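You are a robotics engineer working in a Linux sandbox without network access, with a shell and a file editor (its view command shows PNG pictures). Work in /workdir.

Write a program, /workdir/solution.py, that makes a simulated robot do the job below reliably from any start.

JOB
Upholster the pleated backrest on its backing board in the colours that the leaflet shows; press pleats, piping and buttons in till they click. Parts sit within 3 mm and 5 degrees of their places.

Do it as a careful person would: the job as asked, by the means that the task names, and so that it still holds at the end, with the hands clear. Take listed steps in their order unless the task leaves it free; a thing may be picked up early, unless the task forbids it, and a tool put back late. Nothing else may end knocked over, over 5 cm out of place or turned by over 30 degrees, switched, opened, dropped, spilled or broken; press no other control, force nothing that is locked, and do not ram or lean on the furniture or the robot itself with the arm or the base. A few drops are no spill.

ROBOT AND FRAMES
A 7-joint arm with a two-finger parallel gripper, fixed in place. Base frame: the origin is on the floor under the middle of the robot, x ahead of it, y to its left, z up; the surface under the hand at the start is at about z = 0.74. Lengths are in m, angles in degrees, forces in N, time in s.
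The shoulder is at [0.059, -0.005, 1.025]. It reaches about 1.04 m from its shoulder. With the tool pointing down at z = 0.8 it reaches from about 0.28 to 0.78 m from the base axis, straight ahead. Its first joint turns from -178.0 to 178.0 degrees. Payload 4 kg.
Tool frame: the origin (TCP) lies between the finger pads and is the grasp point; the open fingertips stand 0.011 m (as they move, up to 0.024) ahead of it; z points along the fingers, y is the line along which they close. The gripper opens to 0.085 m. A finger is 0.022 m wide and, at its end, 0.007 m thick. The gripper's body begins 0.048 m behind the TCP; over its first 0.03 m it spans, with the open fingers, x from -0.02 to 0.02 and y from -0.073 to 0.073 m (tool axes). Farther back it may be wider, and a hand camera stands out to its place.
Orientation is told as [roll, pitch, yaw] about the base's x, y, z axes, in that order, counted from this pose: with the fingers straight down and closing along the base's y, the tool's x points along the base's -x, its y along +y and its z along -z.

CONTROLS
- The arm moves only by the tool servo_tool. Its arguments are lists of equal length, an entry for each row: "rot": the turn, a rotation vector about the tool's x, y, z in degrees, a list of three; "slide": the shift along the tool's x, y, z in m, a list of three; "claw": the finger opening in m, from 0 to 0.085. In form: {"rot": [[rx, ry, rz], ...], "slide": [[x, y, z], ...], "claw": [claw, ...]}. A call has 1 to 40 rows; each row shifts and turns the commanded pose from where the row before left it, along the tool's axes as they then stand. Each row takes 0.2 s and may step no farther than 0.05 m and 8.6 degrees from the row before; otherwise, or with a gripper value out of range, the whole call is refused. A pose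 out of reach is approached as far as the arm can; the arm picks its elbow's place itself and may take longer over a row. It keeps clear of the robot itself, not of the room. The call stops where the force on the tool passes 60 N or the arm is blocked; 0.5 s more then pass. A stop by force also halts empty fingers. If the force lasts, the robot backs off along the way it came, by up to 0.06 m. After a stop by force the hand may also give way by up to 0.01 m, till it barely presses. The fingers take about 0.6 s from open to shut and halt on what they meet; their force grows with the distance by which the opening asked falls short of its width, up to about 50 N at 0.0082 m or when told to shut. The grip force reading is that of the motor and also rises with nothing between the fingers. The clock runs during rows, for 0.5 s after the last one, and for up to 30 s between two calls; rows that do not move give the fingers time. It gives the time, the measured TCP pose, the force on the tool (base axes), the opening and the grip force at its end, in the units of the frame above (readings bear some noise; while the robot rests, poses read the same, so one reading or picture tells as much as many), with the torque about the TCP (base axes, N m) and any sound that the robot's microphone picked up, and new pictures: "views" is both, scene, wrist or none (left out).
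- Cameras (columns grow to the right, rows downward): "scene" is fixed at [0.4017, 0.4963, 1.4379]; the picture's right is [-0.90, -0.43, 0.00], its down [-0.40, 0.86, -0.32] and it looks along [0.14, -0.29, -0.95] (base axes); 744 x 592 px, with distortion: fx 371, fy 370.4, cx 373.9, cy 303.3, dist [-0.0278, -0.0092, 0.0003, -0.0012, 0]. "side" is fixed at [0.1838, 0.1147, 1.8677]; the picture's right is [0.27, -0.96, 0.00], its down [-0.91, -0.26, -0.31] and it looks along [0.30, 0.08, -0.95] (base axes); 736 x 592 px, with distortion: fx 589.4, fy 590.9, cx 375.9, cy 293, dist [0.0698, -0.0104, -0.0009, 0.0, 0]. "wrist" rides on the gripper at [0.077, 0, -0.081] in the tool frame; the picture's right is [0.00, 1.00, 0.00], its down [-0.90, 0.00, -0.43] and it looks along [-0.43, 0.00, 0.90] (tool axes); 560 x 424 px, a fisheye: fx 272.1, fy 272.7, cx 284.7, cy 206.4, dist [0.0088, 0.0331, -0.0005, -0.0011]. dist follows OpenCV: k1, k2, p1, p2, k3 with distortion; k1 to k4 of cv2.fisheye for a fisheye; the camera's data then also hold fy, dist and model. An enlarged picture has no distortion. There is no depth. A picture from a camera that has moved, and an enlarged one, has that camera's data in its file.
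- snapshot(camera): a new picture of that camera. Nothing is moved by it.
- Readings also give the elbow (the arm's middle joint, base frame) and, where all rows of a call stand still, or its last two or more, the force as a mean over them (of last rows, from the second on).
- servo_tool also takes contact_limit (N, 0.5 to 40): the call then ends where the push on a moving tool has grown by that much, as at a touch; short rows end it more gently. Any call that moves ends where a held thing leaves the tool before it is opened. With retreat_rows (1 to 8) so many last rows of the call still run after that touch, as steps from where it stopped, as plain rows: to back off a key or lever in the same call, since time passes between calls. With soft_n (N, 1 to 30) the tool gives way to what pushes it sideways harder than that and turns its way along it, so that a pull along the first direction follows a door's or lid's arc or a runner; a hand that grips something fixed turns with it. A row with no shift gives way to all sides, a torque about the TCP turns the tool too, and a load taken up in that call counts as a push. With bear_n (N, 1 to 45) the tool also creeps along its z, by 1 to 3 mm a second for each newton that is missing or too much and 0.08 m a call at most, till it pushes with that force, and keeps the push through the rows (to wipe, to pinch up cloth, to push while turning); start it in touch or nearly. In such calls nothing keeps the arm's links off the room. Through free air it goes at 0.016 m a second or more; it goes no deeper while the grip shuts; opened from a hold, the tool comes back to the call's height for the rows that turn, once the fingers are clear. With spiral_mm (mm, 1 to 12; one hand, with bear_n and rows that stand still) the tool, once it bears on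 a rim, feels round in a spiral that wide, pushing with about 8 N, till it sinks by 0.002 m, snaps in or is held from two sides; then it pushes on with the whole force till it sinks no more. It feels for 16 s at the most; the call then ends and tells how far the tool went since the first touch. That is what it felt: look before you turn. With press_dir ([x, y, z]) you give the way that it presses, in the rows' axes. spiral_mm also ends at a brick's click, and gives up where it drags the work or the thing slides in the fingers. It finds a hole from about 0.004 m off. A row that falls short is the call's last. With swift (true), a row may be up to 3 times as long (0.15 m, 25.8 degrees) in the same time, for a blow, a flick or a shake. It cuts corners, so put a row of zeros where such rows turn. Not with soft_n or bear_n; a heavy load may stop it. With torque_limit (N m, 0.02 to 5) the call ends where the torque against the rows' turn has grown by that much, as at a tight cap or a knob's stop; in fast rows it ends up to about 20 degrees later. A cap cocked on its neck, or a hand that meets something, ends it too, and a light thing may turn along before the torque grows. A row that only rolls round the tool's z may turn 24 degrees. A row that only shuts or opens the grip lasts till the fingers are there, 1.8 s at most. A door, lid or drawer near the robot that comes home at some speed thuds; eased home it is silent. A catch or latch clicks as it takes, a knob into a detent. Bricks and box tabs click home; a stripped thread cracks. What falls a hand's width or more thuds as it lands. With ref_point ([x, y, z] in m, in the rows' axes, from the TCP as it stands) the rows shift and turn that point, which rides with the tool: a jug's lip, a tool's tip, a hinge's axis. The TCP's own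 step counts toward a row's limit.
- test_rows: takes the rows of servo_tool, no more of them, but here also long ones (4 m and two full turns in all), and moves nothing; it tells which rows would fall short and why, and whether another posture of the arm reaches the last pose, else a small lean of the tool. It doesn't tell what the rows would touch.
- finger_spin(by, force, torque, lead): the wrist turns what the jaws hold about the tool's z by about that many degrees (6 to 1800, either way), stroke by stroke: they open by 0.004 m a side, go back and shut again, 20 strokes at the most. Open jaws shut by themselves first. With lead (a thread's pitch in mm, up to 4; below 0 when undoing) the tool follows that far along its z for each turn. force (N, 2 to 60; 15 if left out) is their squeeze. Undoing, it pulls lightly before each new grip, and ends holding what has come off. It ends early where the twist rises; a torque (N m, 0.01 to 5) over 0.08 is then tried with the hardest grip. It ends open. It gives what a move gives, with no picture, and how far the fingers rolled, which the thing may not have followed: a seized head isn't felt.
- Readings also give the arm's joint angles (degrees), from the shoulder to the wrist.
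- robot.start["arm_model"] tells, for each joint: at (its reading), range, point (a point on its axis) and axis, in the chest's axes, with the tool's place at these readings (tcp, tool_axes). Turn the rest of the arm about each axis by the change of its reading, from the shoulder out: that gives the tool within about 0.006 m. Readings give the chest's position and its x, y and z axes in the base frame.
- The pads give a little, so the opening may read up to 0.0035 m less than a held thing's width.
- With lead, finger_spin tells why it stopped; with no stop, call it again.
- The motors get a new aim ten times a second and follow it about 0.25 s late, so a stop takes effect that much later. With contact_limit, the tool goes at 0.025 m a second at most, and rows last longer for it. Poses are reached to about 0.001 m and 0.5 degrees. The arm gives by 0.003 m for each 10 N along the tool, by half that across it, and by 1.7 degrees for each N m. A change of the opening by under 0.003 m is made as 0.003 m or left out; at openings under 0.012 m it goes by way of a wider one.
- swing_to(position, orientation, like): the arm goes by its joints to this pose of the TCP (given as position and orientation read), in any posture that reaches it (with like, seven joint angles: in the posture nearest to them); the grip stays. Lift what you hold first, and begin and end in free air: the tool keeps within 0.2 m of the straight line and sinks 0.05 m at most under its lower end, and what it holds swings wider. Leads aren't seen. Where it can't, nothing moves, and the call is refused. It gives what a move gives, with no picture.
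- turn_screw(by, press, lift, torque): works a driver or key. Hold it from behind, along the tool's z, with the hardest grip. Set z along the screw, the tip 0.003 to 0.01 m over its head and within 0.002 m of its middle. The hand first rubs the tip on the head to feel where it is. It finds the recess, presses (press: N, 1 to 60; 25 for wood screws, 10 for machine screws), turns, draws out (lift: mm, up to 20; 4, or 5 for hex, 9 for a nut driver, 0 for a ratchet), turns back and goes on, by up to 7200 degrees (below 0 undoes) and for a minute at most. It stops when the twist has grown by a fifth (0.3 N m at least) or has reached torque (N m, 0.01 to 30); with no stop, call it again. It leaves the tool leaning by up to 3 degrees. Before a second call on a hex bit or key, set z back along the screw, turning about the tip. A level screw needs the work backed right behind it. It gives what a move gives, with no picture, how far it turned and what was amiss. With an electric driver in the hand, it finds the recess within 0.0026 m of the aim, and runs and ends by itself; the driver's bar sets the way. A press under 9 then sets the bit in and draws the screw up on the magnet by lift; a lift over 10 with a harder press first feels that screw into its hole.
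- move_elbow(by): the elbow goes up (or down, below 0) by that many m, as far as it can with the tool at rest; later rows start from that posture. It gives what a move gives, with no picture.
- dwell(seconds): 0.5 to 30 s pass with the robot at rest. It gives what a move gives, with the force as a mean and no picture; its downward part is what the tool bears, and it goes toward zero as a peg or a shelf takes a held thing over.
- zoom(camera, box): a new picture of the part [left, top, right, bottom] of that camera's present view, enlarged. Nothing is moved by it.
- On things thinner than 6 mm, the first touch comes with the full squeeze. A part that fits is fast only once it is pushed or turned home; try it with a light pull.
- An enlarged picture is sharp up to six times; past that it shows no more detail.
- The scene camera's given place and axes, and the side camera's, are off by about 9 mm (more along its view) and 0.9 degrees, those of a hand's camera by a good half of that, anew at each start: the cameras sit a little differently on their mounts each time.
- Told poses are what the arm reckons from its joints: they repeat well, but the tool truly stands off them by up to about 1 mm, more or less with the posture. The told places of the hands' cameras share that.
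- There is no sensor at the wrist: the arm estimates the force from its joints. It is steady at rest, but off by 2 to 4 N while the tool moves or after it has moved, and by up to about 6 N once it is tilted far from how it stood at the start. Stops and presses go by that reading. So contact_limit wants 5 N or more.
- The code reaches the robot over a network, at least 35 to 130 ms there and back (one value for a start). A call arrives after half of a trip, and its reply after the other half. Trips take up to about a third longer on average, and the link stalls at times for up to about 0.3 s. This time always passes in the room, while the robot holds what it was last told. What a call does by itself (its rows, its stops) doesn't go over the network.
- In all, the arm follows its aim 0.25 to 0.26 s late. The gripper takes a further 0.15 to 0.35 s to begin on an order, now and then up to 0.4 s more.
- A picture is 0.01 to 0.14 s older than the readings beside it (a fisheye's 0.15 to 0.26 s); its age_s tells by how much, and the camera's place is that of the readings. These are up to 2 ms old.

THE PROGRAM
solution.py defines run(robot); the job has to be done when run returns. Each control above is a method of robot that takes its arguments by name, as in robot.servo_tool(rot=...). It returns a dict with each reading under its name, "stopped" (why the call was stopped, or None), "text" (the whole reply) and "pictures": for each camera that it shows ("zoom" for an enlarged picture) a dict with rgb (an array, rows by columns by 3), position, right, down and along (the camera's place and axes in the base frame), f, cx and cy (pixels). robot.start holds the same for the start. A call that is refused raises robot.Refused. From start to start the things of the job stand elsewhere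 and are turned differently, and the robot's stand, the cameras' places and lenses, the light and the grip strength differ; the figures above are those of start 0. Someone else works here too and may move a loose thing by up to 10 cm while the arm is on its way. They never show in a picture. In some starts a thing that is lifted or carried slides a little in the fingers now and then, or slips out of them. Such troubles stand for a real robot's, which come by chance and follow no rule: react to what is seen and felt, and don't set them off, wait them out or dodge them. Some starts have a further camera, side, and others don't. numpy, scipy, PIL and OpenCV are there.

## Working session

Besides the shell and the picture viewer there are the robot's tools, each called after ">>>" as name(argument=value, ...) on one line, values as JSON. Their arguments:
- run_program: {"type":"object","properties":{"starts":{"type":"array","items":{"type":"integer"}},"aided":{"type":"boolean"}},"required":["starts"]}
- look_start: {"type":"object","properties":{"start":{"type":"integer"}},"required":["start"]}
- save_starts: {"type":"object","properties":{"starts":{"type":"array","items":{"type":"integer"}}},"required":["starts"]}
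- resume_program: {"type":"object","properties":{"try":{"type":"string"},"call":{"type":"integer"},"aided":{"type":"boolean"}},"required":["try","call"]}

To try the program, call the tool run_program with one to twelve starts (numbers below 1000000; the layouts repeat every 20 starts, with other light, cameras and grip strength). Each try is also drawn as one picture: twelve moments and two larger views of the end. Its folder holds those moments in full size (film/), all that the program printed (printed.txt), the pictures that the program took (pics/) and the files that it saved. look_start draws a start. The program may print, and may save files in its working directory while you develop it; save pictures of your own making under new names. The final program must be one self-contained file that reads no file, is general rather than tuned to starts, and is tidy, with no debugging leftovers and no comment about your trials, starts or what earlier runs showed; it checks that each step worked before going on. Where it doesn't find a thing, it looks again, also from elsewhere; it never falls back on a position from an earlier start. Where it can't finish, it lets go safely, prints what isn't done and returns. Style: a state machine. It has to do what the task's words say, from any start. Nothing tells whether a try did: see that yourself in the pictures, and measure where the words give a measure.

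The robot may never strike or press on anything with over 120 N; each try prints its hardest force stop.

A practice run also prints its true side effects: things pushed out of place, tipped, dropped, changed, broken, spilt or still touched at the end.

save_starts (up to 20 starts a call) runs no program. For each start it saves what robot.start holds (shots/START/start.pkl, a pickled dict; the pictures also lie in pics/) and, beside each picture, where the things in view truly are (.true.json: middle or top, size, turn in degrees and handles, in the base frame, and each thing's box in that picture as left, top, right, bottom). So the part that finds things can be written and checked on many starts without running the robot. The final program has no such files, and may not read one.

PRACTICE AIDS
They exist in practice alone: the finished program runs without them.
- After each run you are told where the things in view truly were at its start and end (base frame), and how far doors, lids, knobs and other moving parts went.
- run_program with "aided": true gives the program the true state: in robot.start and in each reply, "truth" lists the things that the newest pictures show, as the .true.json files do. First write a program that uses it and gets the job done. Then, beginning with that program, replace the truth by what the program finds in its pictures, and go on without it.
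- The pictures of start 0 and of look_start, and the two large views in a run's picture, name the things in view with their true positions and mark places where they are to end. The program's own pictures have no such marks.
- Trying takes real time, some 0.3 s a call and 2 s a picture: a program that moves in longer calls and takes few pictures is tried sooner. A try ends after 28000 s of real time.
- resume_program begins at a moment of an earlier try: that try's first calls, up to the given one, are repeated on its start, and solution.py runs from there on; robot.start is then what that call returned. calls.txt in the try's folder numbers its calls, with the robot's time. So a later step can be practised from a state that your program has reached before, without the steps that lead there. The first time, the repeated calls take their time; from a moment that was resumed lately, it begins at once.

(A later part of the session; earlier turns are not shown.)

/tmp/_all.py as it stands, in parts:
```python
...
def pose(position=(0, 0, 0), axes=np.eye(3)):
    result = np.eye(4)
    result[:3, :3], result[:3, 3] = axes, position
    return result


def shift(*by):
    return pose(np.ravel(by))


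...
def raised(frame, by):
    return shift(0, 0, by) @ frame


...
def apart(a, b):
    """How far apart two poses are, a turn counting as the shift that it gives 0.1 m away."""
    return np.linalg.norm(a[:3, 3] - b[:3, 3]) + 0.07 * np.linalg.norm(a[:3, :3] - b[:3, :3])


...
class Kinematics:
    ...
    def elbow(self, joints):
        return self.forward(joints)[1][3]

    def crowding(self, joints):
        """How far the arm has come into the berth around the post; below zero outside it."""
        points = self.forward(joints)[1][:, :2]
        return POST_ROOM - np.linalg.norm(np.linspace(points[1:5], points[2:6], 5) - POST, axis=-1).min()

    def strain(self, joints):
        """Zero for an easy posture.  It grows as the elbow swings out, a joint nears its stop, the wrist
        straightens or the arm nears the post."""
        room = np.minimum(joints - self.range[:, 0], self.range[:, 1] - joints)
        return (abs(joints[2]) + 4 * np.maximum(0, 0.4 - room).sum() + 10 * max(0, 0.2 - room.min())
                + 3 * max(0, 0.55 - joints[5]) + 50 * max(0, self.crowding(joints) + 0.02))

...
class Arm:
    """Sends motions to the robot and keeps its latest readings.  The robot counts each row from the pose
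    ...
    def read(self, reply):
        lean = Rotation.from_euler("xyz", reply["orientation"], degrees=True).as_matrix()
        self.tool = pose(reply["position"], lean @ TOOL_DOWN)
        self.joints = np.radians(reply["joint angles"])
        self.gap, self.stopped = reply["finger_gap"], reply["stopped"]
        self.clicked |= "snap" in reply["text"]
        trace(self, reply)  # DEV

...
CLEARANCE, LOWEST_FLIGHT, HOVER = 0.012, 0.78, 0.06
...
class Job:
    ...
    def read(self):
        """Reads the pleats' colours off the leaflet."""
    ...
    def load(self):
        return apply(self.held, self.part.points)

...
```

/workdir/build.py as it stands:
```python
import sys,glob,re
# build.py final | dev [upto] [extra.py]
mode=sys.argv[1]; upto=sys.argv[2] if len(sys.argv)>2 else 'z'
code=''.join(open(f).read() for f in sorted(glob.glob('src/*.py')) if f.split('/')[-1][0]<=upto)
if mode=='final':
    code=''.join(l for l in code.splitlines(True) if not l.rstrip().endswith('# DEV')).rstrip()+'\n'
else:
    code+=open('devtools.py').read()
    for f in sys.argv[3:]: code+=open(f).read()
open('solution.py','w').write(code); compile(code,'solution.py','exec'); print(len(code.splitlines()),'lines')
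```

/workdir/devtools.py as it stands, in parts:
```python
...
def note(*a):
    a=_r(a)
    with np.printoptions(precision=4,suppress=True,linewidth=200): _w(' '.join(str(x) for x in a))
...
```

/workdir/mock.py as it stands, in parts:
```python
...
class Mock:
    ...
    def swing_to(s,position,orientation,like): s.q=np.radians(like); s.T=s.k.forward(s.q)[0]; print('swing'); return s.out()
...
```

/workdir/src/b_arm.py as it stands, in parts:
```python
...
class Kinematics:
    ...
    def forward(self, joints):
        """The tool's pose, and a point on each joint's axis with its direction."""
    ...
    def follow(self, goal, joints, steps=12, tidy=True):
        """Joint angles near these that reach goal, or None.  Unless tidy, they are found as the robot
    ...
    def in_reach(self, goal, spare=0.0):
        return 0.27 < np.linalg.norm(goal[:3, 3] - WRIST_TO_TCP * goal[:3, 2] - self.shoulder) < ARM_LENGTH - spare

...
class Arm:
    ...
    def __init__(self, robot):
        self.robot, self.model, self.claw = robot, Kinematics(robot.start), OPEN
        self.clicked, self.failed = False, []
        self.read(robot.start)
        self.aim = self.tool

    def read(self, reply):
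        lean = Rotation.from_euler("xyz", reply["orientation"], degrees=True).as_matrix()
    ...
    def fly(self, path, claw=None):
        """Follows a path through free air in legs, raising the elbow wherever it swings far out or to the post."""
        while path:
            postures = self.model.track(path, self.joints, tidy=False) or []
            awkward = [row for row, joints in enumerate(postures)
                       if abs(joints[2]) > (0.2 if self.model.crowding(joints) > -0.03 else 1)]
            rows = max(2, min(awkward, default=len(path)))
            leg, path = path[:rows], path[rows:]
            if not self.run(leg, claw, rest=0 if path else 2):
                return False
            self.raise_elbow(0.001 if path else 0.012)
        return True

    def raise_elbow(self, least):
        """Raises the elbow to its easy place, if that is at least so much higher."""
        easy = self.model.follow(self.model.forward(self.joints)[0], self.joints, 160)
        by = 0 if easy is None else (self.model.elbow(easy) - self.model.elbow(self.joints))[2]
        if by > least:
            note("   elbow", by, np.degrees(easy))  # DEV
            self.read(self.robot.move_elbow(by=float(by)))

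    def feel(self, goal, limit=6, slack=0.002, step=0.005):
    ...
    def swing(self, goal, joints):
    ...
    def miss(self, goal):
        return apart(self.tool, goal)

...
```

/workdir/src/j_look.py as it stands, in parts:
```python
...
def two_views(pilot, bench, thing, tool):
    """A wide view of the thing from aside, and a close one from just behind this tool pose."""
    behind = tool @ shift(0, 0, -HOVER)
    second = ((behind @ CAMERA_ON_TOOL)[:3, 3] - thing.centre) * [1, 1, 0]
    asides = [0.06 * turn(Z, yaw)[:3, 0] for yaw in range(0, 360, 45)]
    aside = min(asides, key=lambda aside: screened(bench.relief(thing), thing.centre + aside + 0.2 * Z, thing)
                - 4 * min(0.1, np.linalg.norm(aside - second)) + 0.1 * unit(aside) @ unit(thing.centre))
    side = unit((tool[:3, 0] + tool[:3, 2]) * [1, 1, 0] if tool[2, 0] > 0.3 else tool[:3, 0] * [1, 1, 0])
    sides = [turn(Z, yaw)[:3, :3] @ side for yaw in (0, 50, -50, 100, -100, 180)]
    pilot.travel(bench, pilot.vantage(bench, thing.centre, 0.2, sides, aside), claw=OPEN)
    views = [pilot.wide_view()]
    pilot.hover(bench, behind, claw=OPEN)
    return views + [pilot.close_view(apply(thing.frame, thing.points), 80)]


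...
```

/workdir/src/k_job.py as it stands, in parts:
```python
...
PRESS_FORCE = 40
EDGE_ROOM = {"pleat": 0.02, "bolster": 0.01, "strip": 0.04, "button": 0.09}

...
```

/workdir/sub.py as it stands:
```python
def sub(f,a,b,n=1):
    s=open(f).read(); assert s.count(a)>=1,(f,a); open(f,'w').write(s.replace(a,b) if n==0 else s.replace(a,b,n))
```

```bash
cd /workdir; export OMP_NUM_THREADS=1; cat > t43.py <<'E'
import sys,time,re
from t24 import *
np.set_printoptions(precision=3,suppress=True)
run='033_start116'
st=pickle.load(open(glob.glob(f'runs/{run}/k001_survey.pkl')[0],'rb'))['start']
class R: start=st
arm=Arm(R); m=arm.model
L=[l for l in open(f'runs/{run}/log.txt')]
for l in L[:75]:
    if l.startswith('   > '):
        q=np.radians(eval(re.search(r'q(\[[^\]]*\])',l).group(1))); print(l[5:40],np.degrees(q).round(),m.elbow(q),round(m.crowding(q),3),round(m.strain(q),2),l[-60:-1] if 'blocked' in l else '')
    elif not l.startswith('   e '): print(l.strip()[:120])
print('worst crowding per run')
for f in sorted(glob.glob('runs/029*/log.txt')+glob.glob('runs/03*/log.txt')):
    c=max((m.crowding(np.radians(eval(x))),x) for x in re.findall(r'q(\[[^\]]*\])',open(f).read()))
    if c[0]>-0.03: print(f[5:-8],round(c[0],3),c[1])
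E
python3 t43.py
```

```text
t0.0 [0.3716, 0.2712, 1.0243] [0.0, [ 32.  16. -12.  92.   4.  72. 136.] [0.16  0.056 1.43 ] -0.103 0.21 
== locate
== calibrate
t3.4 [0.5234, 0.2522, 0.9363] [-0.1 [ 28.  35.  -1.  79.   0.  67. 106.] [0.276 0.108 1.369] -0.103 0.02 
t7.2 [0.4055, 0.5011, 0.9862] [-0.2 [ 68.  35.  22.  71. -12.  63.  -2.] [0.157 0.223 1.368] -0.068 0.38 
t9.6 [0.2713, 0.6354, 0.9861] [0.1, [ 83.  46.  21.  52. -10.  73. -22.] [0.103 0.301 1.315] -0.032 0.37 
t11.1 [0.2448, 0.6103, 0.988] [-0.5 [ 87.  41.  24.  61. -11.  70. -24.] [0.08  0.277 1.341] -0.019 0.45 
elbow 0.0056 [76.4, 40.1, 1.0, 60.2, 5.9, 69.3, -34.3]
t12.3 [0.2445, 0.6105, 0.9881] [-0. [ 86.  41.  20.  60.  -8.  70. -26.] [0.085 0.276 1.341] -0.022 0.35 
t13.3 [0.2149, 0.5826, 0.9887] [-0. [ 89.  36.  21.  69.  -7.  66. -28.] [0.07  0.249 1.364] -0.013 0.71 
elbow 0.0037 [78.6, 35.4, 0.8, 68.5, 6.3, 66.3, -37.4]
t14.3 [0.2149, 0.5829, 0.9885] [-0. [ 89.  36.  20.  69.  -7.  67. -28.] [0.07  0.249 1.364] -0.013 0.69 
t15.3 [0.1826, 0.5513, 0.9892] [-0. [ 93.  31.  21.  78.  -5.  63. -32.] [0.054 0.218 1.384] 0.0 1.39 
elbow 0.0033 [81.5, 30.4, 0.8, 77.2, 7.1, 62.9, -40.9]
t16.3 [0.1828, 0.5516, 0.9889] [-0. [ 93.  31.  21.  78.  -5.  63. -32.] [0.054 0.218 1.384] 0.0 1.39 
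t17.3 [0.1519, 0.5187, 0.987] [0.0, [ 96.  26.  17.  86.   0.  59. -36.] [0.046 0.185 1.402] 0.012 1.92 
elbow 0.0016 [84.8, 25.8, 0.7, 85.4, 8.5, 59.8, -43.7]
t18.3 [0.152, 0.5187, 0.987] [0.0,  [ 95.  26.  17.  86.   0.  60. -36.] [0.049 0.186 1.402] 0.009 1.76 
t19.3 [0.1497, 0.5169, 0.9869] [0.0 [ 96.  26.  17.  86.   0.  60. -37.] [0.046 0.185 1.402] 0.012 1.92 e robot's body); the commanded pose is now the measured one
TROUBLE the hand was stopped on its way: stopped in row 2: the arm was blocked (arm near the robot's body); the commande
== recover
t20.1 [0.1503, 0.5168, 0.9865] [0.1 [ 96.  26.  17.  86.   0.  60. -37.] [0.046 0.185 1.402] 0.012 1.92 
== locate
t21.6 [0.2409, 0.4813, 1.1001] [0.0 [ 86.  22.  20.  72.  -1.  79. -35.] [0.077 0.159 1.414] -0.017 0.48 
== calibrate
t24.3 [0.2882, 0.4433, 1.0706] [0.3 [ 82.  22.  23.  76.  -3.  77. -41.] [0.088 0.157 1.414] -0.029 0.4 
elbow 0.0023 [67.0, 21.7, 0.6, 75.5, 6.5, 77.3, -48.7]
t25.4 [0.2878, 0.4436, 1.0705] [0.6 [ 82.  22.  23.  76.  -3.  77. -41.] [0.088 0.157 1.414] -0.029 0.4 
t28.2 [0.4999, 0.2752, 0.9405] [1.0 [ 51.  38.  37.  79. -26.  73. -57.] [0.23  0.199 1.354] -0.093 0.65 
elbow 0.0158 [31.0, 34.5, 1.4, 78.4, -4.1, 69.0, -73.7]
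t29.6 [0.4998, 0.275, 0.941] [1.0,  [ 44.  35.  24.  79. -17.  71. -63.] [0.239 0.165 1.368] -0.1 0.42 
t33.6 [0.7153, 0.1429, 0.9869] [0.1 [ 9. 46.  1. 49. -8. 75. 37.] [0.36  0.042 1.317] -0.102 0.02 
t35.8 [0.8216, 0.0157, 0.9793] [11. [ -4.  51.  -3.  45. -10.  61.  53.] [ 0.386 -0.028  1.29 ] -0.102 0.05 
t37.9 [0.7507, -0.0863, 0.9833] [4. [-13.  49.  -2.  46.  -9.  74.  58.] [ 0.368 -0.077  1.301] -0.101 0.03 
t40.1 [0.6264, 0.0387, 0.9865] [0.0 [-3. 32. -3. 76. -8. 64. 48.] [ 0.282 -0.017  1.382] -0.102 0.05 
t43.1 [0.4754, 0.2715, 0.9075] [7.1 [38. 33.  0. 89.  8. 59.  3.] [0.244 0.137 1.378] -0.103 0.0 
t45.4 [0.3972, 0.2164, 0.9858] [0.1 [ 29.   8.  -2. 111.  -4.  49.  16.] [0.114 0.023 1.441] -0.103 0.03 
t47.9 [0.2907, 0.4015, 0.9863] [0.0 [ 55.  17. -10. 100.   9.  52. -24.] [0.134 0.097 1.427] -0.088 0.17 
t50.4 [0.1342, 0.5039, 0.9866] [-0. [ 78.  24. -12.  89.  16.  59. -51.] [0.101 0.165 1.41 ] -0.04 0.21 
t53.1 [0.2805, 0.6772, 0.9859] [0.0 [ 72.  54.  -9.  34.  14.  82. -32.] [0.17  0.321 1.273] -0.058 0.16 
t55.4 [0.376, 0.541, 0.9863] [-0.1, [ 56.  38. -11.  65.  12.  66. -22.] [0.209 0.211 1.357] -0.088 0.19 
t59.3 [0.517, 0.2677, 0.9386] [-1.9 [ 13.  40. -33.  75.  24.  73.  87.] [0.322 0.054 1.349] -0.103 0.58 
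elbow 0.0173 [30.5, 35.9, -1.4, 76.1, 2.8, 69.5, 102.3]
t60.8 [0.517, 0.2678, 0.9382] [-2.0 [ 22.  37. -16.  76.  12.  70.  95.] [0.296 0.089 1.362] -0.103 0.28 
calibration [0.004, 0.001, -0.005, -0.002, 0.003, 0.002] views [0.0, 0.0, 0.0, 0.0, 0.0, 0.0, 0.0, 0.0, 0.0, 0.0, 0.0, 0
stock [['hw', [75, 412, 13], 0.96], ['rw', [-15, -408, -9], 0.87], ['bw', [-29, -224, 8], 1.0], ['bw', [26, -316, 8], 1.
keep 2 stock 60.8
== read
t93.0 [0.7159, 0.2427, 0.9293] [17. [  3.  59. -26.  41.   1.  76. 121.] [0.419 0.013 1.244] -0.102 0.45 
leaflet [1.0, [94, 268], 33] ['white', 'teal', 'blue', 'teal', 'white'] 1.0
== choose
worst crowding per run
029_start31 -0.009 [91, 51, 26, 95, 26, 51, -123]
029_start40 -0.014 [87, 24, 2, 115, 17, 44, -55]
029_start49 -0.003 [93, 48, 26, 77, -1, 54, -110]
030_start34 -0.005 [92, 38, 31, 113, 30, 46, 55]
030_start38 0.049 [109, 69, 65, 131, -34, 8, -162]
030_start56 0.01 [96, 22, 14, 92, 3, 57, -40]
030_start60 -0.001 [93, 20, 24, 97, -4, 54, -23]
031_start41 -0.004 [92, 40, 27, 115, 20, 45, -131]
031_start44 -0.006 [91, 30, 38, 118, -11, 23, -51]
031_start47 0.004 [94, 29, 40, 119, -10, 25, -51]
031_start50 0.004 [95, 44, 68, 106, -43, 51, -101]
031_start80 -0.023 [85, 29, 9, 109, 10, 33, -20]
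033_start102 0.023 [100, 32, 16, 108, -10, 45, -9]
033_start103 0.031 [103, 45, 21, 86, -31, 54, -84]
033_start104 -0.027 [85, 44, 43, 124, 29, 42, 48]
033_start111 0.011 [97, 21, 29, 124, -2, 26, -5]
033_start116 0.012 [96, 26, 17, 86, 0, 60, -37]
```

```bash
cd /workdir; head -20 runs/033_start116/calls.txt | cut -c1-120; cat > solution.py <<'E'
def run(robot):
    for by in (0.01,0.03,0.03,-0.004,0.1):
        r=robot.move_elbow(by=by); print(by,r['clock'],r['joint angles'],r['elbow'],r['position'],r['stopped'],r['text'][-100:].replace('\n','|') if by==0.1 else '')
E
```

```text
1 3.4 s servo_tool
2 3.5 s zoom
3 7.2 s servo_tool
4 7.4 s snapshot
5 9.6 s servo_tool
6 9.8 s snapshot
7 11.1 s servo_tool
8 12.3 s move_elbow
9 13.3 s servo_tool
10 14.3 s move_elbow
11 15.3 s servo_tool
12 16.3 s move_elbow
13 17.3 s servo_tool
14 18.3 s move_elbow
15 19.3 s servo_tool
16 20.1 s servo_tool
17 21.6 s servo_tool
18 21.7 s snapshot
19 21.9 s snapshot
20 22.0 s snapshot
```

>>> resume_program(try="033_start116", call=11)

```text
start 116: the program ran to its end; ended at 20 s after 5 calls; force stops 0; side effects: none; picture: runs/034_start116/film.png
truly, at the start (base frame, m): vinyl bolster middle [0.644, 0.085, 0.76], turned -45.0 degrees; vinyl bolster middle [0.748, 0.06, 0.76], turned -45.0 degrees; vinyl pleat middle [0.263, 0.372, 0.758], turned -48.0 degrees; vinyl pleat middle [0.355, 0.558, 0.758], turned -42.0 degrees; vinyl pleat middle [0.136, 0.497, 0.758], turned 178.0 degrees; vinyl pleat middle [0.387, 0.493, 0.758], turned -45.0 degrees; vinyl pleat middle [0.187, 0.39, 0.758], turned -44.0 degrees; tufting button middle [0.246, 0.685, 0.747], turned 169.0 degrees; tufting button middle [0.32, 0.681, 0.747], turned 172.0 degrees; tufting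 button middle [0.18, 0.621, 0.747], turned 151.0 degrees; tufting button middle [0.424, 0.43, 0.753], turned -179.0 degrees; tufting button middle [0.231, 0.543, 0.748], turned 145.0 degrees; tufting button middle [0.313, 0.627, 0.772], turned -45.0 degrees; piping strip middle [0.82, -0.168, 0.746], turned 140.0 degrees; piping strip middle [0.829, 0.043, 0.762], turned -45.0 degrees; piping strip middle [0.738, -0.11, 0.762], turned -45.0 degrees
truly, at the end (base frame, m): vinyl bolster middle [0.644, 0.085, 0.76], turned -45.0 degrees; vinyl bolster middle [0.748, 0.06, 0.76], turned -45.0 degrees; vinyl pleat middle [0.263, 0.372, 0.758], turned -48.0 degrees; vinyl pleat middle [0.355, 0.558, 0.758], turned -42.0 degrees; vinyl pleat middle [0.136, 0.497, 0.758], turned 178.0 degrees; vinyl pleat middle [0.387, 0.493, 0.758], turned -45.0 degrees; vinyl pleat middle [0.187, 0.39, 0.758], turned -44.0 degrees; tufting button middle [0.246, 0.685, 0.747], turned 169.0 degrees; tufting button middle [0.32, 0.681, 0.747], turned 172.0 degrees; tufting button middle [0.18, 0.621, 0.747], turned 151.0 degrees; tufting button middle [0.424, 0.43, 0.753], turned -179.0 degrees; tufting button middle [0.231, 0.543, 0.748], turned 145.0 degrees; tufting button middle [0.313, 0.627, 0.772], turned -45.0 degrees; piping strip middle [0.82, -0.168, 0.746], turned 140.0 degrees; piping strip middle [0.829, 0.043, 0.762], turned -45.0 degrees; piping strip middle [0.738, -0.11, 0.762], turned -45.0 degrees
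0.01 16.3 [93.3, 31.1, 20.8, 77.5, -5.2, 63.1, -31.7] [0.0528, 0.2202, 1.3841] [0.1828, 0.5517, 0.9888] None 
0.03 17.2 [93.3, 31.1, 20.8, 77.6, -5.2, 63.1, -31.7] [0.0528, 0.2202, 1.3841] [0.1828, 0.5517, 0.9888] None 
0.03 18.2 [93.3, 31.1, 20.8, 77.6, -5.2, 63.1, -31.7] [0.0529, 0.2189, 1.3839] [0.1828, 0.5517, 0.9888] None 
-0.004 19.1 [93.3, 31.1, 20.8, 77.6, -5.2, 63.1, -31.7] [0.0529, 0.2189, 1.3839] [0.1828, 0.5517, 0.9888] None 
0.1 20.0 [93.3, 31.1, 20.8, 77.6, -5.2, 63.1, -31.7] [0.0529, 0.2189, 1.3839] [0.1828, 0.5517, 0.9888] None est position: [0.0, -0.0002, 1.0247]|chest axes: [[1.0, 0.0, 0.0], [0.0, 1.0, 0.0], [0.0, 0.0, 1.0]]
```

```bash
cd /workdir; cat > solution.py <<'E'
def run(robot):
    for like in ([81.5, 30.4, 0.8, 77.2, 7.1, 62.9, -40.9],[73,31,-14,77,16,64,-47]):
        r=robot.swing_to(position=[0.1826, 0.5513, 0.9892],orientation=[-0.6, 11.7, -137.4],like=like); print(r['clock'],r['joint angles'],r['elbow'],r['position'],r['orientation'],r['stopped'])
E
```

```text
(no output)
```

>>> resume_program(try="033_start116", call=11)

```text
start 116: the program ran to its end; ended at 19 s after 2 calls; force stops 0; side effects: none; picture: runs/035_start116/film.png
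truly, at the start (base frame, m): vinyl bolster middle [0.644, 0.085, 0.76], turned -45.0 degrees; vinyl bolster middle [0.748, 0.06, 0.76], turned -45.0 degrees; vinyl pleat middle [0.263, 0.372, 0.758], turned -48.0 degrees; vinyl pleat middle [0.355, 0.558, 0.758], turned -42.0 degrees; vinyl pleat middle [0.136, 0.497, 0.758], turned 178.0 degrees; vinyl pleat middle [0.387, 0.493, 0.758], turned -45.0 degrees; vinyl pleat middle [0.187, 0.39, 0.758], turned -44.0 degrees; tufting button middle [0.246, 0.685, 0.747], turned 169.0 degrees; tufting button middle [0.32, 0.681, 0.747], turned 172.0 degrees; tufting button middle [0.18, 0.621, 0.747], turned 151.0 degrees; tufting button middle [0.424, 0.43, 0.753], turned -179.0 degrees; tufting button middle [0.231, 0.543, 0.748], turned 145.0 degrees; tufting button middle [0.313, 0.627, 0.772], turned -45.0 degrees; piping strip middle [0.82, -0.168, 0.746], turned 140.0 degrees; piping strip middle [0.829, 0.043, 0.762], turned -45.0 degrees; piping strip middle [0.738, -0.11, 0.762], turned -45.0 degrees
truly, at the end (base frame, m): vinyl bolster middle [0.644, 0.085, 0.76], turned -45.0 degrees; vinyl bolster middle [0.748, 0.06, 0.76], turned -45.0 degrees; vinyl pleat middle [0.263, 0.372, 0.758], turned -48.0 degrees; vinyl pleat middle [0.355, 0.558, 0.758], turned -42.0 degrees; vinyl pleat middle [0.136, 0.497, 0.758], turned 178.0 degrees; vinyl pleat middle [0.387, 0.493, 0.758], turned -45.0 degrees; vinyl pleat middle [0.187, 0.39, 0.758], turned -44.0 degrees; tufting button middle [0.246, 0.685, 0.747], turned 169.0 degrees; tufting button middle [0.32, 0.681, 0.747], turned 172.0 degrees; tufting button middle [0.18, 0.621, 0.747], turned 151.0 degrees; tufting button middle [0.424, 0.43, 0.753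], turned -179.0 degrees; tufting button middle [0.231, 0.543, 0.748], turned 145.0 degrees; tufting button middle [0.313, 0.627, 0.772], turned -45.0 degrees; piping strip middle [0.82, -0.168, 0.746], turned 140.0 degrees; piping strip middle [0.829, 0.043, 0.762], turned -45.0 degrees; piping strip middle [0.738, -0.11, 0.762], turned -45.0 degrees
17.1 [81.0, 30.5, 0.0, 77.0, 7.6, 63.3, -41.2] [0.0988, 0.2102, 1.3871] [0.1829, 0.5509, 0.9893] [-0.5, 11.5, -137.4] None
18.5 [73.0, 31.3, -13.5, 76.7, 15.8, 64.3, -47.2] [0.1288, 0.2062, 1.3851] [0.1829, 0.5511, 0.9902] [-0.6, 11.6, -137.4] None
```

```bash
cd /workdir; python3 - <<'E'
from sub import sub
sub('src/b_arm.py','''        """Raises the elbow to its easy place, if that is at least so much higher."""
        easy = self.model.follow(self.model.forward(self.joints)[0], self.joints, 160)
        by = 0 if easy is None else (self.model.elbow(easy) - self.model.elbow(self.joints))[2]
        if by > least:
            note("   elbow", by, np.degrees(easy))  # DEV
            self.read(self.robot.move_elbow(by=float(by)))
''','''        """Raises the elbow to its easy place, if that is at least so much higher.  Near the post it is
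        swung the rest of the way, along which it hardly rises."""
        model = self.model
        easy = model.follow(model.forward(self.joints)[0], self.joints, 160)
        if easy is None:
            return
        by = (model.elbow(easy) - model.elbow(self.joints))[2]
        if by > least:
            note("   elbow", by, np.degrees(easy))  # DEV
            self.read(self.robot.move_elbow(by=float(by)))
        halfway = model.forward((self.joints + easy) / 2)[0]
        if model.crowding(self.joints) > max(-0.03, model.crowding(easy) + 0.01) and apart(halfway, model.forward(easy)[0]) < 0.008:
            note("   elbow swing", np.degrees(easy), apart(halfway, model.forward(easy)[0]))  # DEV
            self.swing(self.aim, easy)
''')
sub('src/b_arm.py','''        self.aim = self.tool
        return not self.stopped
''','''        self.aim = goal if self.miss(goal) < 0.003 else self.tool
        return not self.stopped
''')
sub('src/b_arm.py','self.raise_elbow(0.001 if path else 0.012)','self.raise_elbow(0.005 if path else 0.012)')
sub('src/j_look.py','''    """A wide view of the thing from aside, and a close one from just behind this tool pose."""
    behind = tool @ shift(0, 0, -HOVER)
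''','''    """A wide view of the thing from aside, and a close one from just behind or above this tool pose."""
    behind = tool @ shift(0, 0, -HOVER)
    if not pilot.arm.model.in_reach(behind, 0.006):
        behind = raised(tool, 0.05)
''')
sub('src/k_job.py','"button": 0.09}','"button": 0.12}')
E
grep -n "HOVER" src/*.py; export OMP_NUM_THREADS=1; python3 - <<'E'
from t24 import *
import re
st=pickle.load(open(glob.glob(f'runs/033_start116/k001_survey.pkl')[0],'rb'))['start']
class R: start=st
m=Arm(R).model
for q in ([93,31,21,78,-5,63,-32],[103,45,21,86,-31,54,-84],[100,32,16,108,-10,45,-9],[97,21,29,124,-2,26,-5],[94,29,40,119,-10,25,-51]):
    q=np.radians(q); e=m.follow(m.forward(q)[0],q,160); print(np.degrees(e).round(),round(m.crowding(q),3),round(m.crowding(e),3),apart(m.forward((q+e)/2)[0],m.forward(e)[0]),(m.elbow(e)-m.elbow(q))[2])
E
```

```text
src/h_pilot.py:5:CLEARANCE, LOWEST_FLIGHT, HOVER = 0.012, 0.78, 0.06
src/j_look.py:39:    behind = tool @ shift(0, 0, -HOVER)
[ 81.  30.   1.  77.   7.  63. -41.] 0.0 -0.034 0.004025714763350002 0.0033389451461314223
[ 92.  44.   2.  85. -15.  50. -96.] 0.031 -0.005 0.005921082941721853 0.006641791813319475
[ 90.  32.   1. 108.   1.  44. -19.] 0.023 -0.009 0.0024858942416758987 0.0023602839306220424
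[ 77.  20.   3. 123.  19.  27. -27.] 0.011 -0.042 0.006480504246597761 0.004210692755838519
[ 71.  25.   8. 118.  26.  27. -86.] 0.004 -0.059 0.015476168786140125 0.014193978479308589
```

```bash
cd /workdir; python3 build.py dev
```

```text
2222 lines
```

>>> run_program(starts=[121,125,126,129,130,133,136,137])

```text
start 121: the program ran to its end; ended at 970 s after 496 calls; force stops 0; side effects: none; picture: runs/036_start121/film.png
truly, at the start (base frame, m): vinyl bolster middle [0.44, -0.443, 0.76], turned -90.0 degrees; vinyl bolster middle [0.445, -0.537, 0.76], turned -89.0 degrees; vinyl pleat middle [0.321, -0.187, 0.758], turned -15.0 degrees; vinyl pleat middle [0.553, 0.09, 0.758], turned -90.0 degrees; vinyl pleat middle [0.395, 0.176, 0.758], turned -90.0 degrees; vinyl pleat middle [0.57, 0.016, 0.758], turned -90.0 degrees; vinyl pleat middle [0.373, 0.102, 0.758], turned -86.0 degrees; tufting button middle [0.346, 0.22, 0.747], turned -105.0 degrees; tufting button middle [0.432, -0.007, 0.747], turned 141.0 degrees; tufting button middle [0.359, 0.009, 0.747], turned 126.0 degrees; tufting button middle [0.554, 0.134, 0.748], turned -22.0 degrees; tufting button middle [0.429, 0.237, 0.748], turned -163.0 degrees; tufting button middle [0.685, 0.237, 0.747], turned 118.0 degrees; piping strip middle [0.551, -0.722, 0.746], turned -101.0 degrees; piping strip middle [0.566, -0.606, 0.762], turned -90.0 degrees; piping strip middle [0.349, -0.724, 0.746], turned -49.0 degrees
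truly, at the end (base frame, m): vinyl bolster middle [0.593, -0.221, 0.772], turned 0.0 degrees; vinyl bolster middle [0.397, -0.221, 0.772], turned 0.0 degrees; vinyl pleat middle [0.495, -0.344, 0.77], turned -90.0 degrees; vinyl pleat middle [0.495, -0.282, 0.77], turned -90.0 degrees; vinyl pleat middle [0.495, -0.22, 0.77], turned -90.0 degrees; vinyl pleat middle [0.495, -0.158, 0.77], turned -90.0 degrees; vinyl pleat middle [0.495, -0.096, 0.77], turned -90.0 degrees; tufting button middle [0.593, -0.12, 0.774], turned -135.0 degrees; tufting button middle [0.593, -0.22, 0.774], turned -135.0 degrees; tufting button middle [0.397, -0.22, 0.774], turned 45.0 degrees; tufting button middle [0.397, -0.32, 0.774], turned 45.0 degrees; tufting button middle [0.593, -0.32, 0.774], turned 130.0 degrees; tufting button middle [0.397, -0.12, 0.774], turned 66.0 degrees; piping strip middle [0.495, -0.251, 0.769], turned -90.0 degrees; piping strip middle [0.495, -0.127, 0.769], turned 90.0 degrees; piping strip middle [0.495, -0.313, 0.769], turned 90.0 degrees
The leaflet shows: white, teal, blue, teal, white
Setback: the strip slipped out of the fingers
The backrest is done.

start 125: the program ran to its end; ended at 881 s after 479 calls; force stops 0; side effects: none; picture: runs/036_start125/film.png
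truly, at the start (base frame, m): vinyl bolster middle [0.449, -0.245, 0.76], turned -87.0 degrees; vinyl bolster middle [0.463, -0.321, 0.76], turned -90.0 degrees; vinyl pleat middle [0.373, 0.221, 0.758], turned -98.0 degrees; vinyl pleat middle [0.591, 0.29, 0.758], turned -92.0 degrees; vinyl pleat middle [0.395, 0.376, 0.758], turned -90.0 degrees; vinyl pleat middle [0.57, 0.216, 0.758], turned -90.0 degrees; vinyl pleat middle [0.395, 0.296, 0.758], turned -90.0 degrees; tufting button middle [0.525, 0.448, 0.747], turned 42.0 degrees; tufting button middle [0.3, 0.372, 0.747], turned 112.0 degrees; tufting button middle [0.569, 0.371, 0.772], turned 43.0 degrees; tufting button middle [0.492, 0.161, 0.753], turned 61.0 degrees; tufting button middle [0.383, 0.432, 0.747], turned 171.0 degrees; tufting button middle [0.656, 0.375, 0.748], turned 72.0 degrees; piping strip middle [0.679, -0.398, 0.746], turned -7.0 degrees; piping strip middle [0.388, -0.51, 0.746], turned -78.0 degrees; piping strip middle [0.605, -0.534, 0.746], turned 94.0 degrees
truly, at the end (base frame, m): vinyl bolster middle [0.397, -0.02, 0.772], turned 0.0 degrees; vinyl bolster middle [0.593, -0.02, 0.772], turned 0.0 degrees; vinyl pleat middle [0.495, -0.144, 0.77], turned -90.0 degrees; vinyl pleat middle [0.495, -0.082, 0.77], turned -90.0 degrees; vinyl pleat middle [0.495, -0.02, 0.77], turned -90.0 degrees; vinyl pleat middle [0.495, 0.042, 0.77], turned -90.0 degrees; vinyl pleat middle [0.495, 0.104, 0.77], turned -90.0 degrees; tufting button middle [0.397, 0.08, 0.774], turned -69.0 degrees; tufting button middle [0.397, -0.02, 0.774], turned 95.0 degrees; tufting button middle [0.593, 0.08, 0.774], turned 46.0 degrees; tufting button middle [0.593, -0.12, 0.774], turned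 -105.0 degrees; tufting button middle [0.593, -0.02, 0.774], turned 136.0 degrees; tufting button middle [0.397, -0.12, 0.774], turned -102.0 degrees; piping strip middle [0.495, 0.011, 0.769], turned -90.0 degrees; piping strip middle [0.495, -0.051, 0.769], turned -90.0 degrees; piping strip middle [0.495, -0.113, 0.769], turned 90.0 degrees
The leaflet shows: white, teal, blue, teal, white
The backrest is done.

start 126: the program ran to its end; ended at 1006 s after 489 calls; force stops 0; side effects: none; picture: runs/036_start126/film.png
truly, at the start (base frame, m): vinyl bolster middle [0.511, -0.31, 0.76], turned -87.0 degrees; vinyl bolster middle [0.516, -0.387, 0.76], turned -89.0 degrees; vinyl pleat middle [0.425, 0.159, 0.758], turned -75.0 degrees; vinyl pleat middle [0.623, 0.256, 0.758], turned -86.0 degrees; vinyl pleat middle [0.429, 0.318, 0.758], turned -92.0 degrees; vinyl pleat middle [0.616, 0.146, 0.758], turned -93.0 degrees; vinyl pleat middle [0.445, 0.246, 0.758], turned -90.0 degrees; tufting button middle [0.587, 0.39, 0.747], turned 125.0 degrees; tufting button middle [0.741, 0.183, 0.747], turned 151.0 degrees; tufting button middle [0.66, 0.391, 0.747], turned 34.0 degrees; tufting button middle [0.456, 0.404, 0.746], turned 24.0 degrees; tufting button middle [0.71, 0.381, 0.748], turned -161.0 degrees; tufting button middle [0.543, 0.373, 0.747], turned 121.0 degrees; piping strip middle [0.444, -0.456, 0.762], turned -90.0 degrees; piping strip middle [0.616, -0.456, 0.762], turned -90.0 degrees; piping strip middle [0.582, -0.523, 0.756], turned -93.0 degrees
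truly, at the end (base frame, m): vinyl bolster middle [0.447, -0.07, 0.772], turned -180.0 degrees; vinyl bolster middle [0.643, -0.07, 0.772], turned 0.0 degrees; vinyl pleat middle [0.545, -0.194, 0.77], turned -90.0 degrees; vinyl pleat middle [0.545, -0.132, 0.77], turned -90.0 degrees; vinyl pleat middle [0.545, -0.07, 0.77], turned -90.0 degrees; vinyl pleat middle [0.545, -0.008, 0.77], turned -90.0 degrees; vinyl pleat middle [0.545, 0.054, 0.77], turned -90.0 degrees; tufting button middle [0.447, -0.07, 0.774], turned 77.0 degrees; tufting button middle [0.643, -0.17, 0.774], turned -135.0 degrees; tufting button middle [0.447, -0.17, 0.774], turned -106.0 degrees; tufting button middle [0.643, 0.03, 0.774], turned 104.0 degrees; tufting button middle [0.643, -0.07, 0.774], turned -132.0 degrees; tufting button middle [0.447, 0.03, 0.774], turned -75.0 degrees; piping strip middle [0.545, 0.023, 0.769], turned -90.0 degrees; piping strip middle [0.545, -0.039, 0.769], turned 90.0 degrees; piping strip middle [0.545, -0.101, 0.769], turned -90.0 degrees
The leaflet shows: white, teal, blue, teal, white
The backrest is done.

start 129: the program ran to its end; ended at 1030 s after 507 calls; force stops 0; side effects: none; picture: runs/036_start129/film.png
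truly, at the start (base frame, m): vinyl bolster middle [0.479, -0.151, 0.76], turned -86.0 degrees; vinyl bolster middle [0.507, -0.23, 0.76], turned -89.0 degrees; vinyl pleat middle [0.365, 0.274, 0.758], turned 113.0 degrees; vinyl pleat middle [0.557, 0.419, 0.758], turned -86.0 degrees; vinyl pleat middle [0.377, 0.473, 0.758], turned -89.0 degrees; vinyl pleat middle [0.573, 0.344, 0.758], turned -94.0 degrees; vinyl pleat middle [0.392, 0.369, 0.758], turned -92.0 degrees; tufting button middle [0.521, 0.546, 0.747], turned 156.0 degrees; tufting button middle [0.546, 0.276, 0.747], turned 97.0 degrees; tufting button middle [0.664, 0.488, 0.748], turned 75.0 degrees; tufting button middle [0.323, 0.525, 0.748], turned -19.0 degrees; tufting button middle [0.586, 0.538, 0.747], turned 53.0 degrees; tufting button middle [0.483, 0.259, 0.747], turned 117.0 degrees; piping strip middle [0.394, -0.306, 0.762], turned -90.0 degrees; piping strip middle [0.566, -0.306, 0.762], turned -90.0 degrees; piping strip middle [0.389, -0.412, 0.746], turned 77.0 degrees
truly, at the end (base frame, m): vinyl bolster middle [0.398, 0.079, 0.772], turned 180.0 degrees; vinyl bolster middle [0.593, 0.08, 0.772], turned -180.0 degrees; vinyl pleat middle [0.495, -0.044, 0.77], turned 90.0 degrees; vinyl pleat middle [0.495, 0.018, 0.77], turned -90.0 degrees; vinyl pleat middle [0.495, 0.08, 0.77], turned -90.0 degrees; vinyl pleat middle [0.495, 0.142, 0.77], turned -90.0 degrees; vinyl pleat middle [0.495, 0.204, 0.77], turned -90.0 degrees; tufting button middle [0.397, 0.08, 0.774], turned 105.0 degrees; tufting button middle [0.593, 0.08, 0.774], turned -123.0 degrees; tufting button middle [0.397, 0.18, 0.774], turned 166.0 degrees; tufting button middle [0.593, 0.18, 0.774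], turned 15.0 degrees; tufting button middle [0.397, -0.02, 0.774], turned -81.0 degrees; tufting button middle [0.593, -0.02, 0.774], turned -110.0 degrees; piping strip middle [0.495, 0.111, 0.769], turned -90.0 degrees; piping strip middle [0.495, 0.173, 0.769], turned -90.0 degrees; piping strip middle [0.495, 0.049, 0.769], turned 90.0 degrees
The leaflet shows: white, teal, blue, teal, white
The backrest is done.

start 130: the program ran to its end; ended at 1065 s after 508 calls; force stops 0; side effects: none; picture: runs/036_start130/film.png
truly, at the start (base frame, m): vinyl bolster middle [0.514, -0.392, 0.76], turned 80.0 degrees; vinyl bolster middle [0.55, -0.492, 0.76], turned -88.0 degrees; vinyl pleat middle [0.458, 0.076, 0.758], turned -97.0 degrees; vinyl pleat middle [0.633, 0.167, 0.758], turned -90.0 degrees; vinyl pleat middle [0.416, 0.216, 0.758], turned -89.0 degrees; vinyl pleat middle [0.629, 0.086, 0.758], turned -91.0 degrees; vinyl pleat middle [0.445, 0.146, 0.758], turned -90.0 degrees; tufting button middle [0.417, 0.286, 0.748], turned -106.0 degrees; tufting button middle [0.488, 0.298, 0.747], turned 107.0 degrees; tufting button middle [0.665, 0.262, 0.772], turned -90.0 degrees; tufting button middle [0.318, -0.069, 0.742], turned -173.0 degrees; tufting button middle [0.416, 0.001, 0.754], turned 132.0 degrees; tufting button middle [0.646, 0.301, 0.747], turned 168.0 degrees; piping strip middle [0.491, -0.675, 0.746], turned 89.0 degrees; piping strip middle [0.616, -0.556, 0.762], turned -90.0 degrees; piping strip middle [0.357, -0.654, 0.746], turned -153.0 degrees
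truly, at the end (base frame, m): vinyl bolster middle [0.447, -0.17, 0.772], turned -180.0 degrees; vinyl bolster middle [0.643, -0.17, 0.772], turned 180.0 degrees; vinyl pleat middle [0.545, -0.294, 0.77], turned -90.0 degrees; vinyl pleat middle [0.545, -0.232, 0.77], turned -90.0 degrees; vinyl pleat middle [0.545, -0.17, 0.77], turned -90.0 degrees; vinyl pleat middle [0.545, -0.108, 0.77], turned -90.0 degrees; vinyl pleat middle [0.545, -0.046, 0.77], turned -90.0 degrees; tufting button middle [0.447, -0.17, 0.774], turned 150.0 degrees; tufting button middle [0.643, -0.17, 0.774], turned -134.0 degrees; tufting button middle [0.643, -0.07, 0.774], turned -88.0 degrees; tufting button middle [0.447, -0.07, 0.774], turned -118.0 degrees; tufting button middle [0.643, -0.27, 0.774], turned 128.0 degrees; tufting button middle [0.447, -0.27, 0.774], turned -156.0 degrees; piping strip middle [0.545, -0.201, 0.769], turned 90.0 degrees; piping strip middle [0.545, -0.139, 0.769], turned -90.0 degrees; piping strip middle [0.545, -0.077, 0.769], turned 90.0 degrees
The leaflet shows: white, teal, blue, teal, white
The backrest is done.

start 133: the program ran to its end; ended at 1501 s after 711 calls; force stops 0; side effects: none; picture: runs/036_start133/film.png
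truly, at the start (base frame, m): vinyl bolster middle [0.137, -0.495, 0.76], turned -130.0 degrees; vinyl bolster middle [0.097, -0.572, 0.76], turned -137.0 degrees; vinyl pleat middle [0.329, -0.13, 0.758], turned 123.0 degrees; vinyl pleat middle [0.609, -0.181, 0.758], turned -132.0 degrees; vinyl pleat middle [0.545, -0.013, 0.758], turned -135.0 degrees; vinyl pleat middle [0.556, -0.25, 0.758], turned -135.0 degrees; vinyl pleat middle [0.46, -0.029, 0.758], turned 54.0 degrees; tufting button middle [0.466, -0.193, 0.747], turned 69.0 degrees; tufting button middle [0.445, -0.138, 0.747], turned 123.0 degrees; tufting button middle [0.749, -0.175, 0.747], turned -93.0 degrees; tufting button middle [0.546, 0.071, 0.747], turned 12.0 degrees; tufting button middle [0.659, -0.316, 0.748], turned 169.0 degrees; tufting button middle [0.632, -0.003, 0.747], turned 49.0 degrees; piping strip middle [-0.008, -0.566, 0.762], turned -135.0 degrees; piping strip middle [0.113, -0.687, 0.762], turned -135.0 degrees; piping strip middle [0.035, -0.803, 0.746], turned -102.0 degrees
truly, at the end (base frame, m): vinyl bolster middle [0.405, -0.434, 0.772], turned -45.0 degrees; vinyl bolster middle [0.267, -0.295, 0.772], turned -45.0 degrees; vinyl pleat middle [0.248, -0.452, 0.77], turned 45.0 degrees; vinyl pleat middle [0.292, -0.408, 0.77], turned -135.0 degrees; vinyl pleat middle [0.336, -0.364, 0.77], turned -135.0 degrees; vinyl pleat middle [0.38, -0.32, 0.77], turned -135.0 degrees; vinyl pleat middle [0.424, -0.276, 0.77], turned 45.0 degrees; tufting button middle [0.476, -0.363, 0.774], turned 40.0 degrees; tufting button middle [0.405, -0.433, 0.774], turned 65.0 degrees; tufting button middle [0.196, -0.366, 0.774], turned -151.0 degrees; tufting button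 middle [0.337, -0.224, 0.774], turned -120.0 degrees; tufting button middle [0.267, -0.295, 0.774], turned 155.0 degrees; tufting button middle [0.334, -0.504, 0.774], turned 160.0 degrees; piping strip middle [0.402, -0.298, 0.769], turned -135.0 degrees; piping strip middle [0.314, -0.386, 0.769], turned -135.0 degrees; piping strip middle [0.27, -0.43, 0.769], turned 45.0 degrees
The leaflet shows: white, teal, blue, teal, white
Setback: the strip slipped out of the fingers
Setback: the fingers met something on their way to a strip
Setback: the fingers met something on their way to a strip
Setback: the fingers met something on their way to a strip
Setback: the strip met something on its way in
Setback: the fingers met something on their way to a strip
Setback: the button slipped out of the fingers
The backrest is done.

start 136: the program ran to its end; ended at 1053 s after 529 calls; force stops 0; side effects: none; picture: runs/036_start136/film.png
truly, at the start (base frame, m): vinyl bolster middle [0.644, 0.085, 0.76], turned -45.0 degrees; vinyl bolster middle [0.748, 0.06, 0.76], turned -45.0 degrees; vinyl pleat middle [0.263, 0.371, 0.758], turned -48.0 degrees; vinyl pleat middle [0.355, 0.557, 0.758], turned -42.0 degrees; vinyl pleat middle [0.136, 0.497, 0.758], turned 178.0 degrees; vinyl pleat middle [0.388, 0.493, 0.758], turned -45.0 degrees; vinyl pleat middle [0.187, 0.39, 0.758], turned -44.0 degrees; tufting button middle [0.246, 0.685, 0.747], turned 169.0 degrees; tufting button middle [0.32, 0.681, 0.747], turned 172.0 degrees; tufting button middle [0.181, 0.621, 0.747], turned 151.0 degrees; tufting button middle [0.424, 0.43, 0.753], turned -179.0 degrees; tufting button middle [0.231, 0.543, 0.748], turned 145.0 degrees; tufting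 button middle [0.313, 0.627, 0.772], turned -45.0 degrees; piping strip middle [0.82, -0.168, 0.746], turned 140.0 degrees; piping strip middle [0.829, 0.042, 0.762], turned -45.0 degrees; piping strip middle [0.738, -0.11, 0.762], turned -45.0 degrees
truly, at the end (base frame, m): vinyl bolster middle [0.575, 0.335, 0.772], turned -135.0 degrees; vinyl bolster middle [0.436, 0.196, 0.772], turned -135.0 degrees; vinyl pleat middle [0.418, 0.353, 0.77], turned -45.0 degrees; vinyl pleat middle [0.462, 0.309, 0.77], turned -45.0 degrees; vinyl pleat middle [0.506, 0.265, 0.77], turned 135.0 degrees; vinyl pleat middle [0.549, 0.221, 0.77], turned -45.0 degrees; vinyl pleat middle [0.593, 0.177, 0.77], turned -45.0 degrees; tufting button middle [0.436, 0.196, 0.774], turned -87.0 degrees; tufting button middle [0.507, 0.125, 0.774], turned 145.0 degrees; tufting button middle [0.366, 0.267, 0.774], turned 128.0 degrees; tufting button middle [0.575, 0.334, 0.774], turned -5.0 degrees; tufting button middle [0.646, 0.264, 0.774], turned -156.0 degrees; tufting button middle [0.504, 0.405, 0.774], turned -38.0 degrees; piping strip middle [0.528, 0.243, 0.769], turned 135.0 degrees; piping strip middle [0.484, 0.287, 0.769], turned -45.0 degrees; piping strip middle [0.44, 0.331, 0.769], turned -45.0 degrees
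The leaflet shows: white, teal, blue, teal, white
The backrest is done.

start 137: the program ran to its end; ended at 980 s after 526 calls; force stops 0; side effects: none; picture: runs/036_start137/film.png
truly, at the start (base frame, m): vinyl bolster middle [0.478, -0.343, 0.76], turned -91.0 degrees; vinyl bolster middle [0.477, -0.44, 0.76], turned -92.0 degrees; vinyl pleat middle [0.407, 0.131, 0.758], turned -88.0 degrees; vinyl pleat middle [0.59, 0.194, 0.758], turned -90.0 degrees; vinyl pleat middle [0.4, 0.311, 0.758], turned 61.0 degrees; vinyl pleat middle [0.57, 0.116, 0.758], turned -90.0 degrees; vinyl pleat middle [0.369, 0.2, 0.758], turned -92.0 degrees; tufting button middle [0.525, 0.312, 0.772], turned -90.0 degrees; tufting button middle [0.301, 0.285, 0.747], turned -137.0 degrees; tufting button middle [0.655, 0.282, 0.747], turned -162.0 degrees; tufting button middle [0.443, 0.044, 0.754], turned 37.0 degrees; tufting button middle [0.57, 0.272, 0.772], turned -90.0 degrees; tufting button middle [0.661, 0.345, 0.748], turned 39.0 degrees; piping strip middle [0.394, -0.506, 0.762], turned -90.0 degrees; piping strip middle [0.566, -0.506, 0.762], turned -90.0 degrees; piping strip middle [0.419, -0.631, 0.746], turned 93.0 degrees
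truly, at the end (base frame, m): vinyl bolster middle [0.593, -0.12, 0.772], turned -180.0 degrees; vinyl bolster middle [0.397, -0.12, 0.772], turned 0.0 degrees; vinyl pleat middle [0.495, -0.244, 0.77], turned -90.0 degrees; vinyl pleat middle [0.495, -0.182, 0.77], turned -90.0 degrees; vinyl pleat middle [0.495, -0.12, 0.77], turned 90.0 degrees; vinyl pleat middle [0.495, -0.058, 0.77], turned -90.0 degrees; vinyl pleat middle [0.495, 0.004, 0.77], turned -90.0 degrees; tufting button middle [0.593, -0.12, 0.774], turned -89.0 degrees; tufting button middle [0.593, -0.22, 0.774], turned -139.0 degrees; tufting button middle [0.397, -0.22, 0.774], turned -155.0 degrees; tufting button middle [0.397, -0.02, 0.774], turned 115.0 degrees; tufting button middle [0.593, -0.02, 0.774], turned -96.0 degrees; tufting button middle [0.397, -0.12, 0.774], turned 37.0 degrees; piping strip middle [0.495, -0.027, 0.769], turned -90.0 degrees; piping strip middle [0.495, -0.089, 0.769], turned 90.0 degrees; piping strip middle [0.495, -0.151, 0.769], turned 90.0 degrees
The leaflet shows: white, teal, blue, teal, white
The backrest is done.
```

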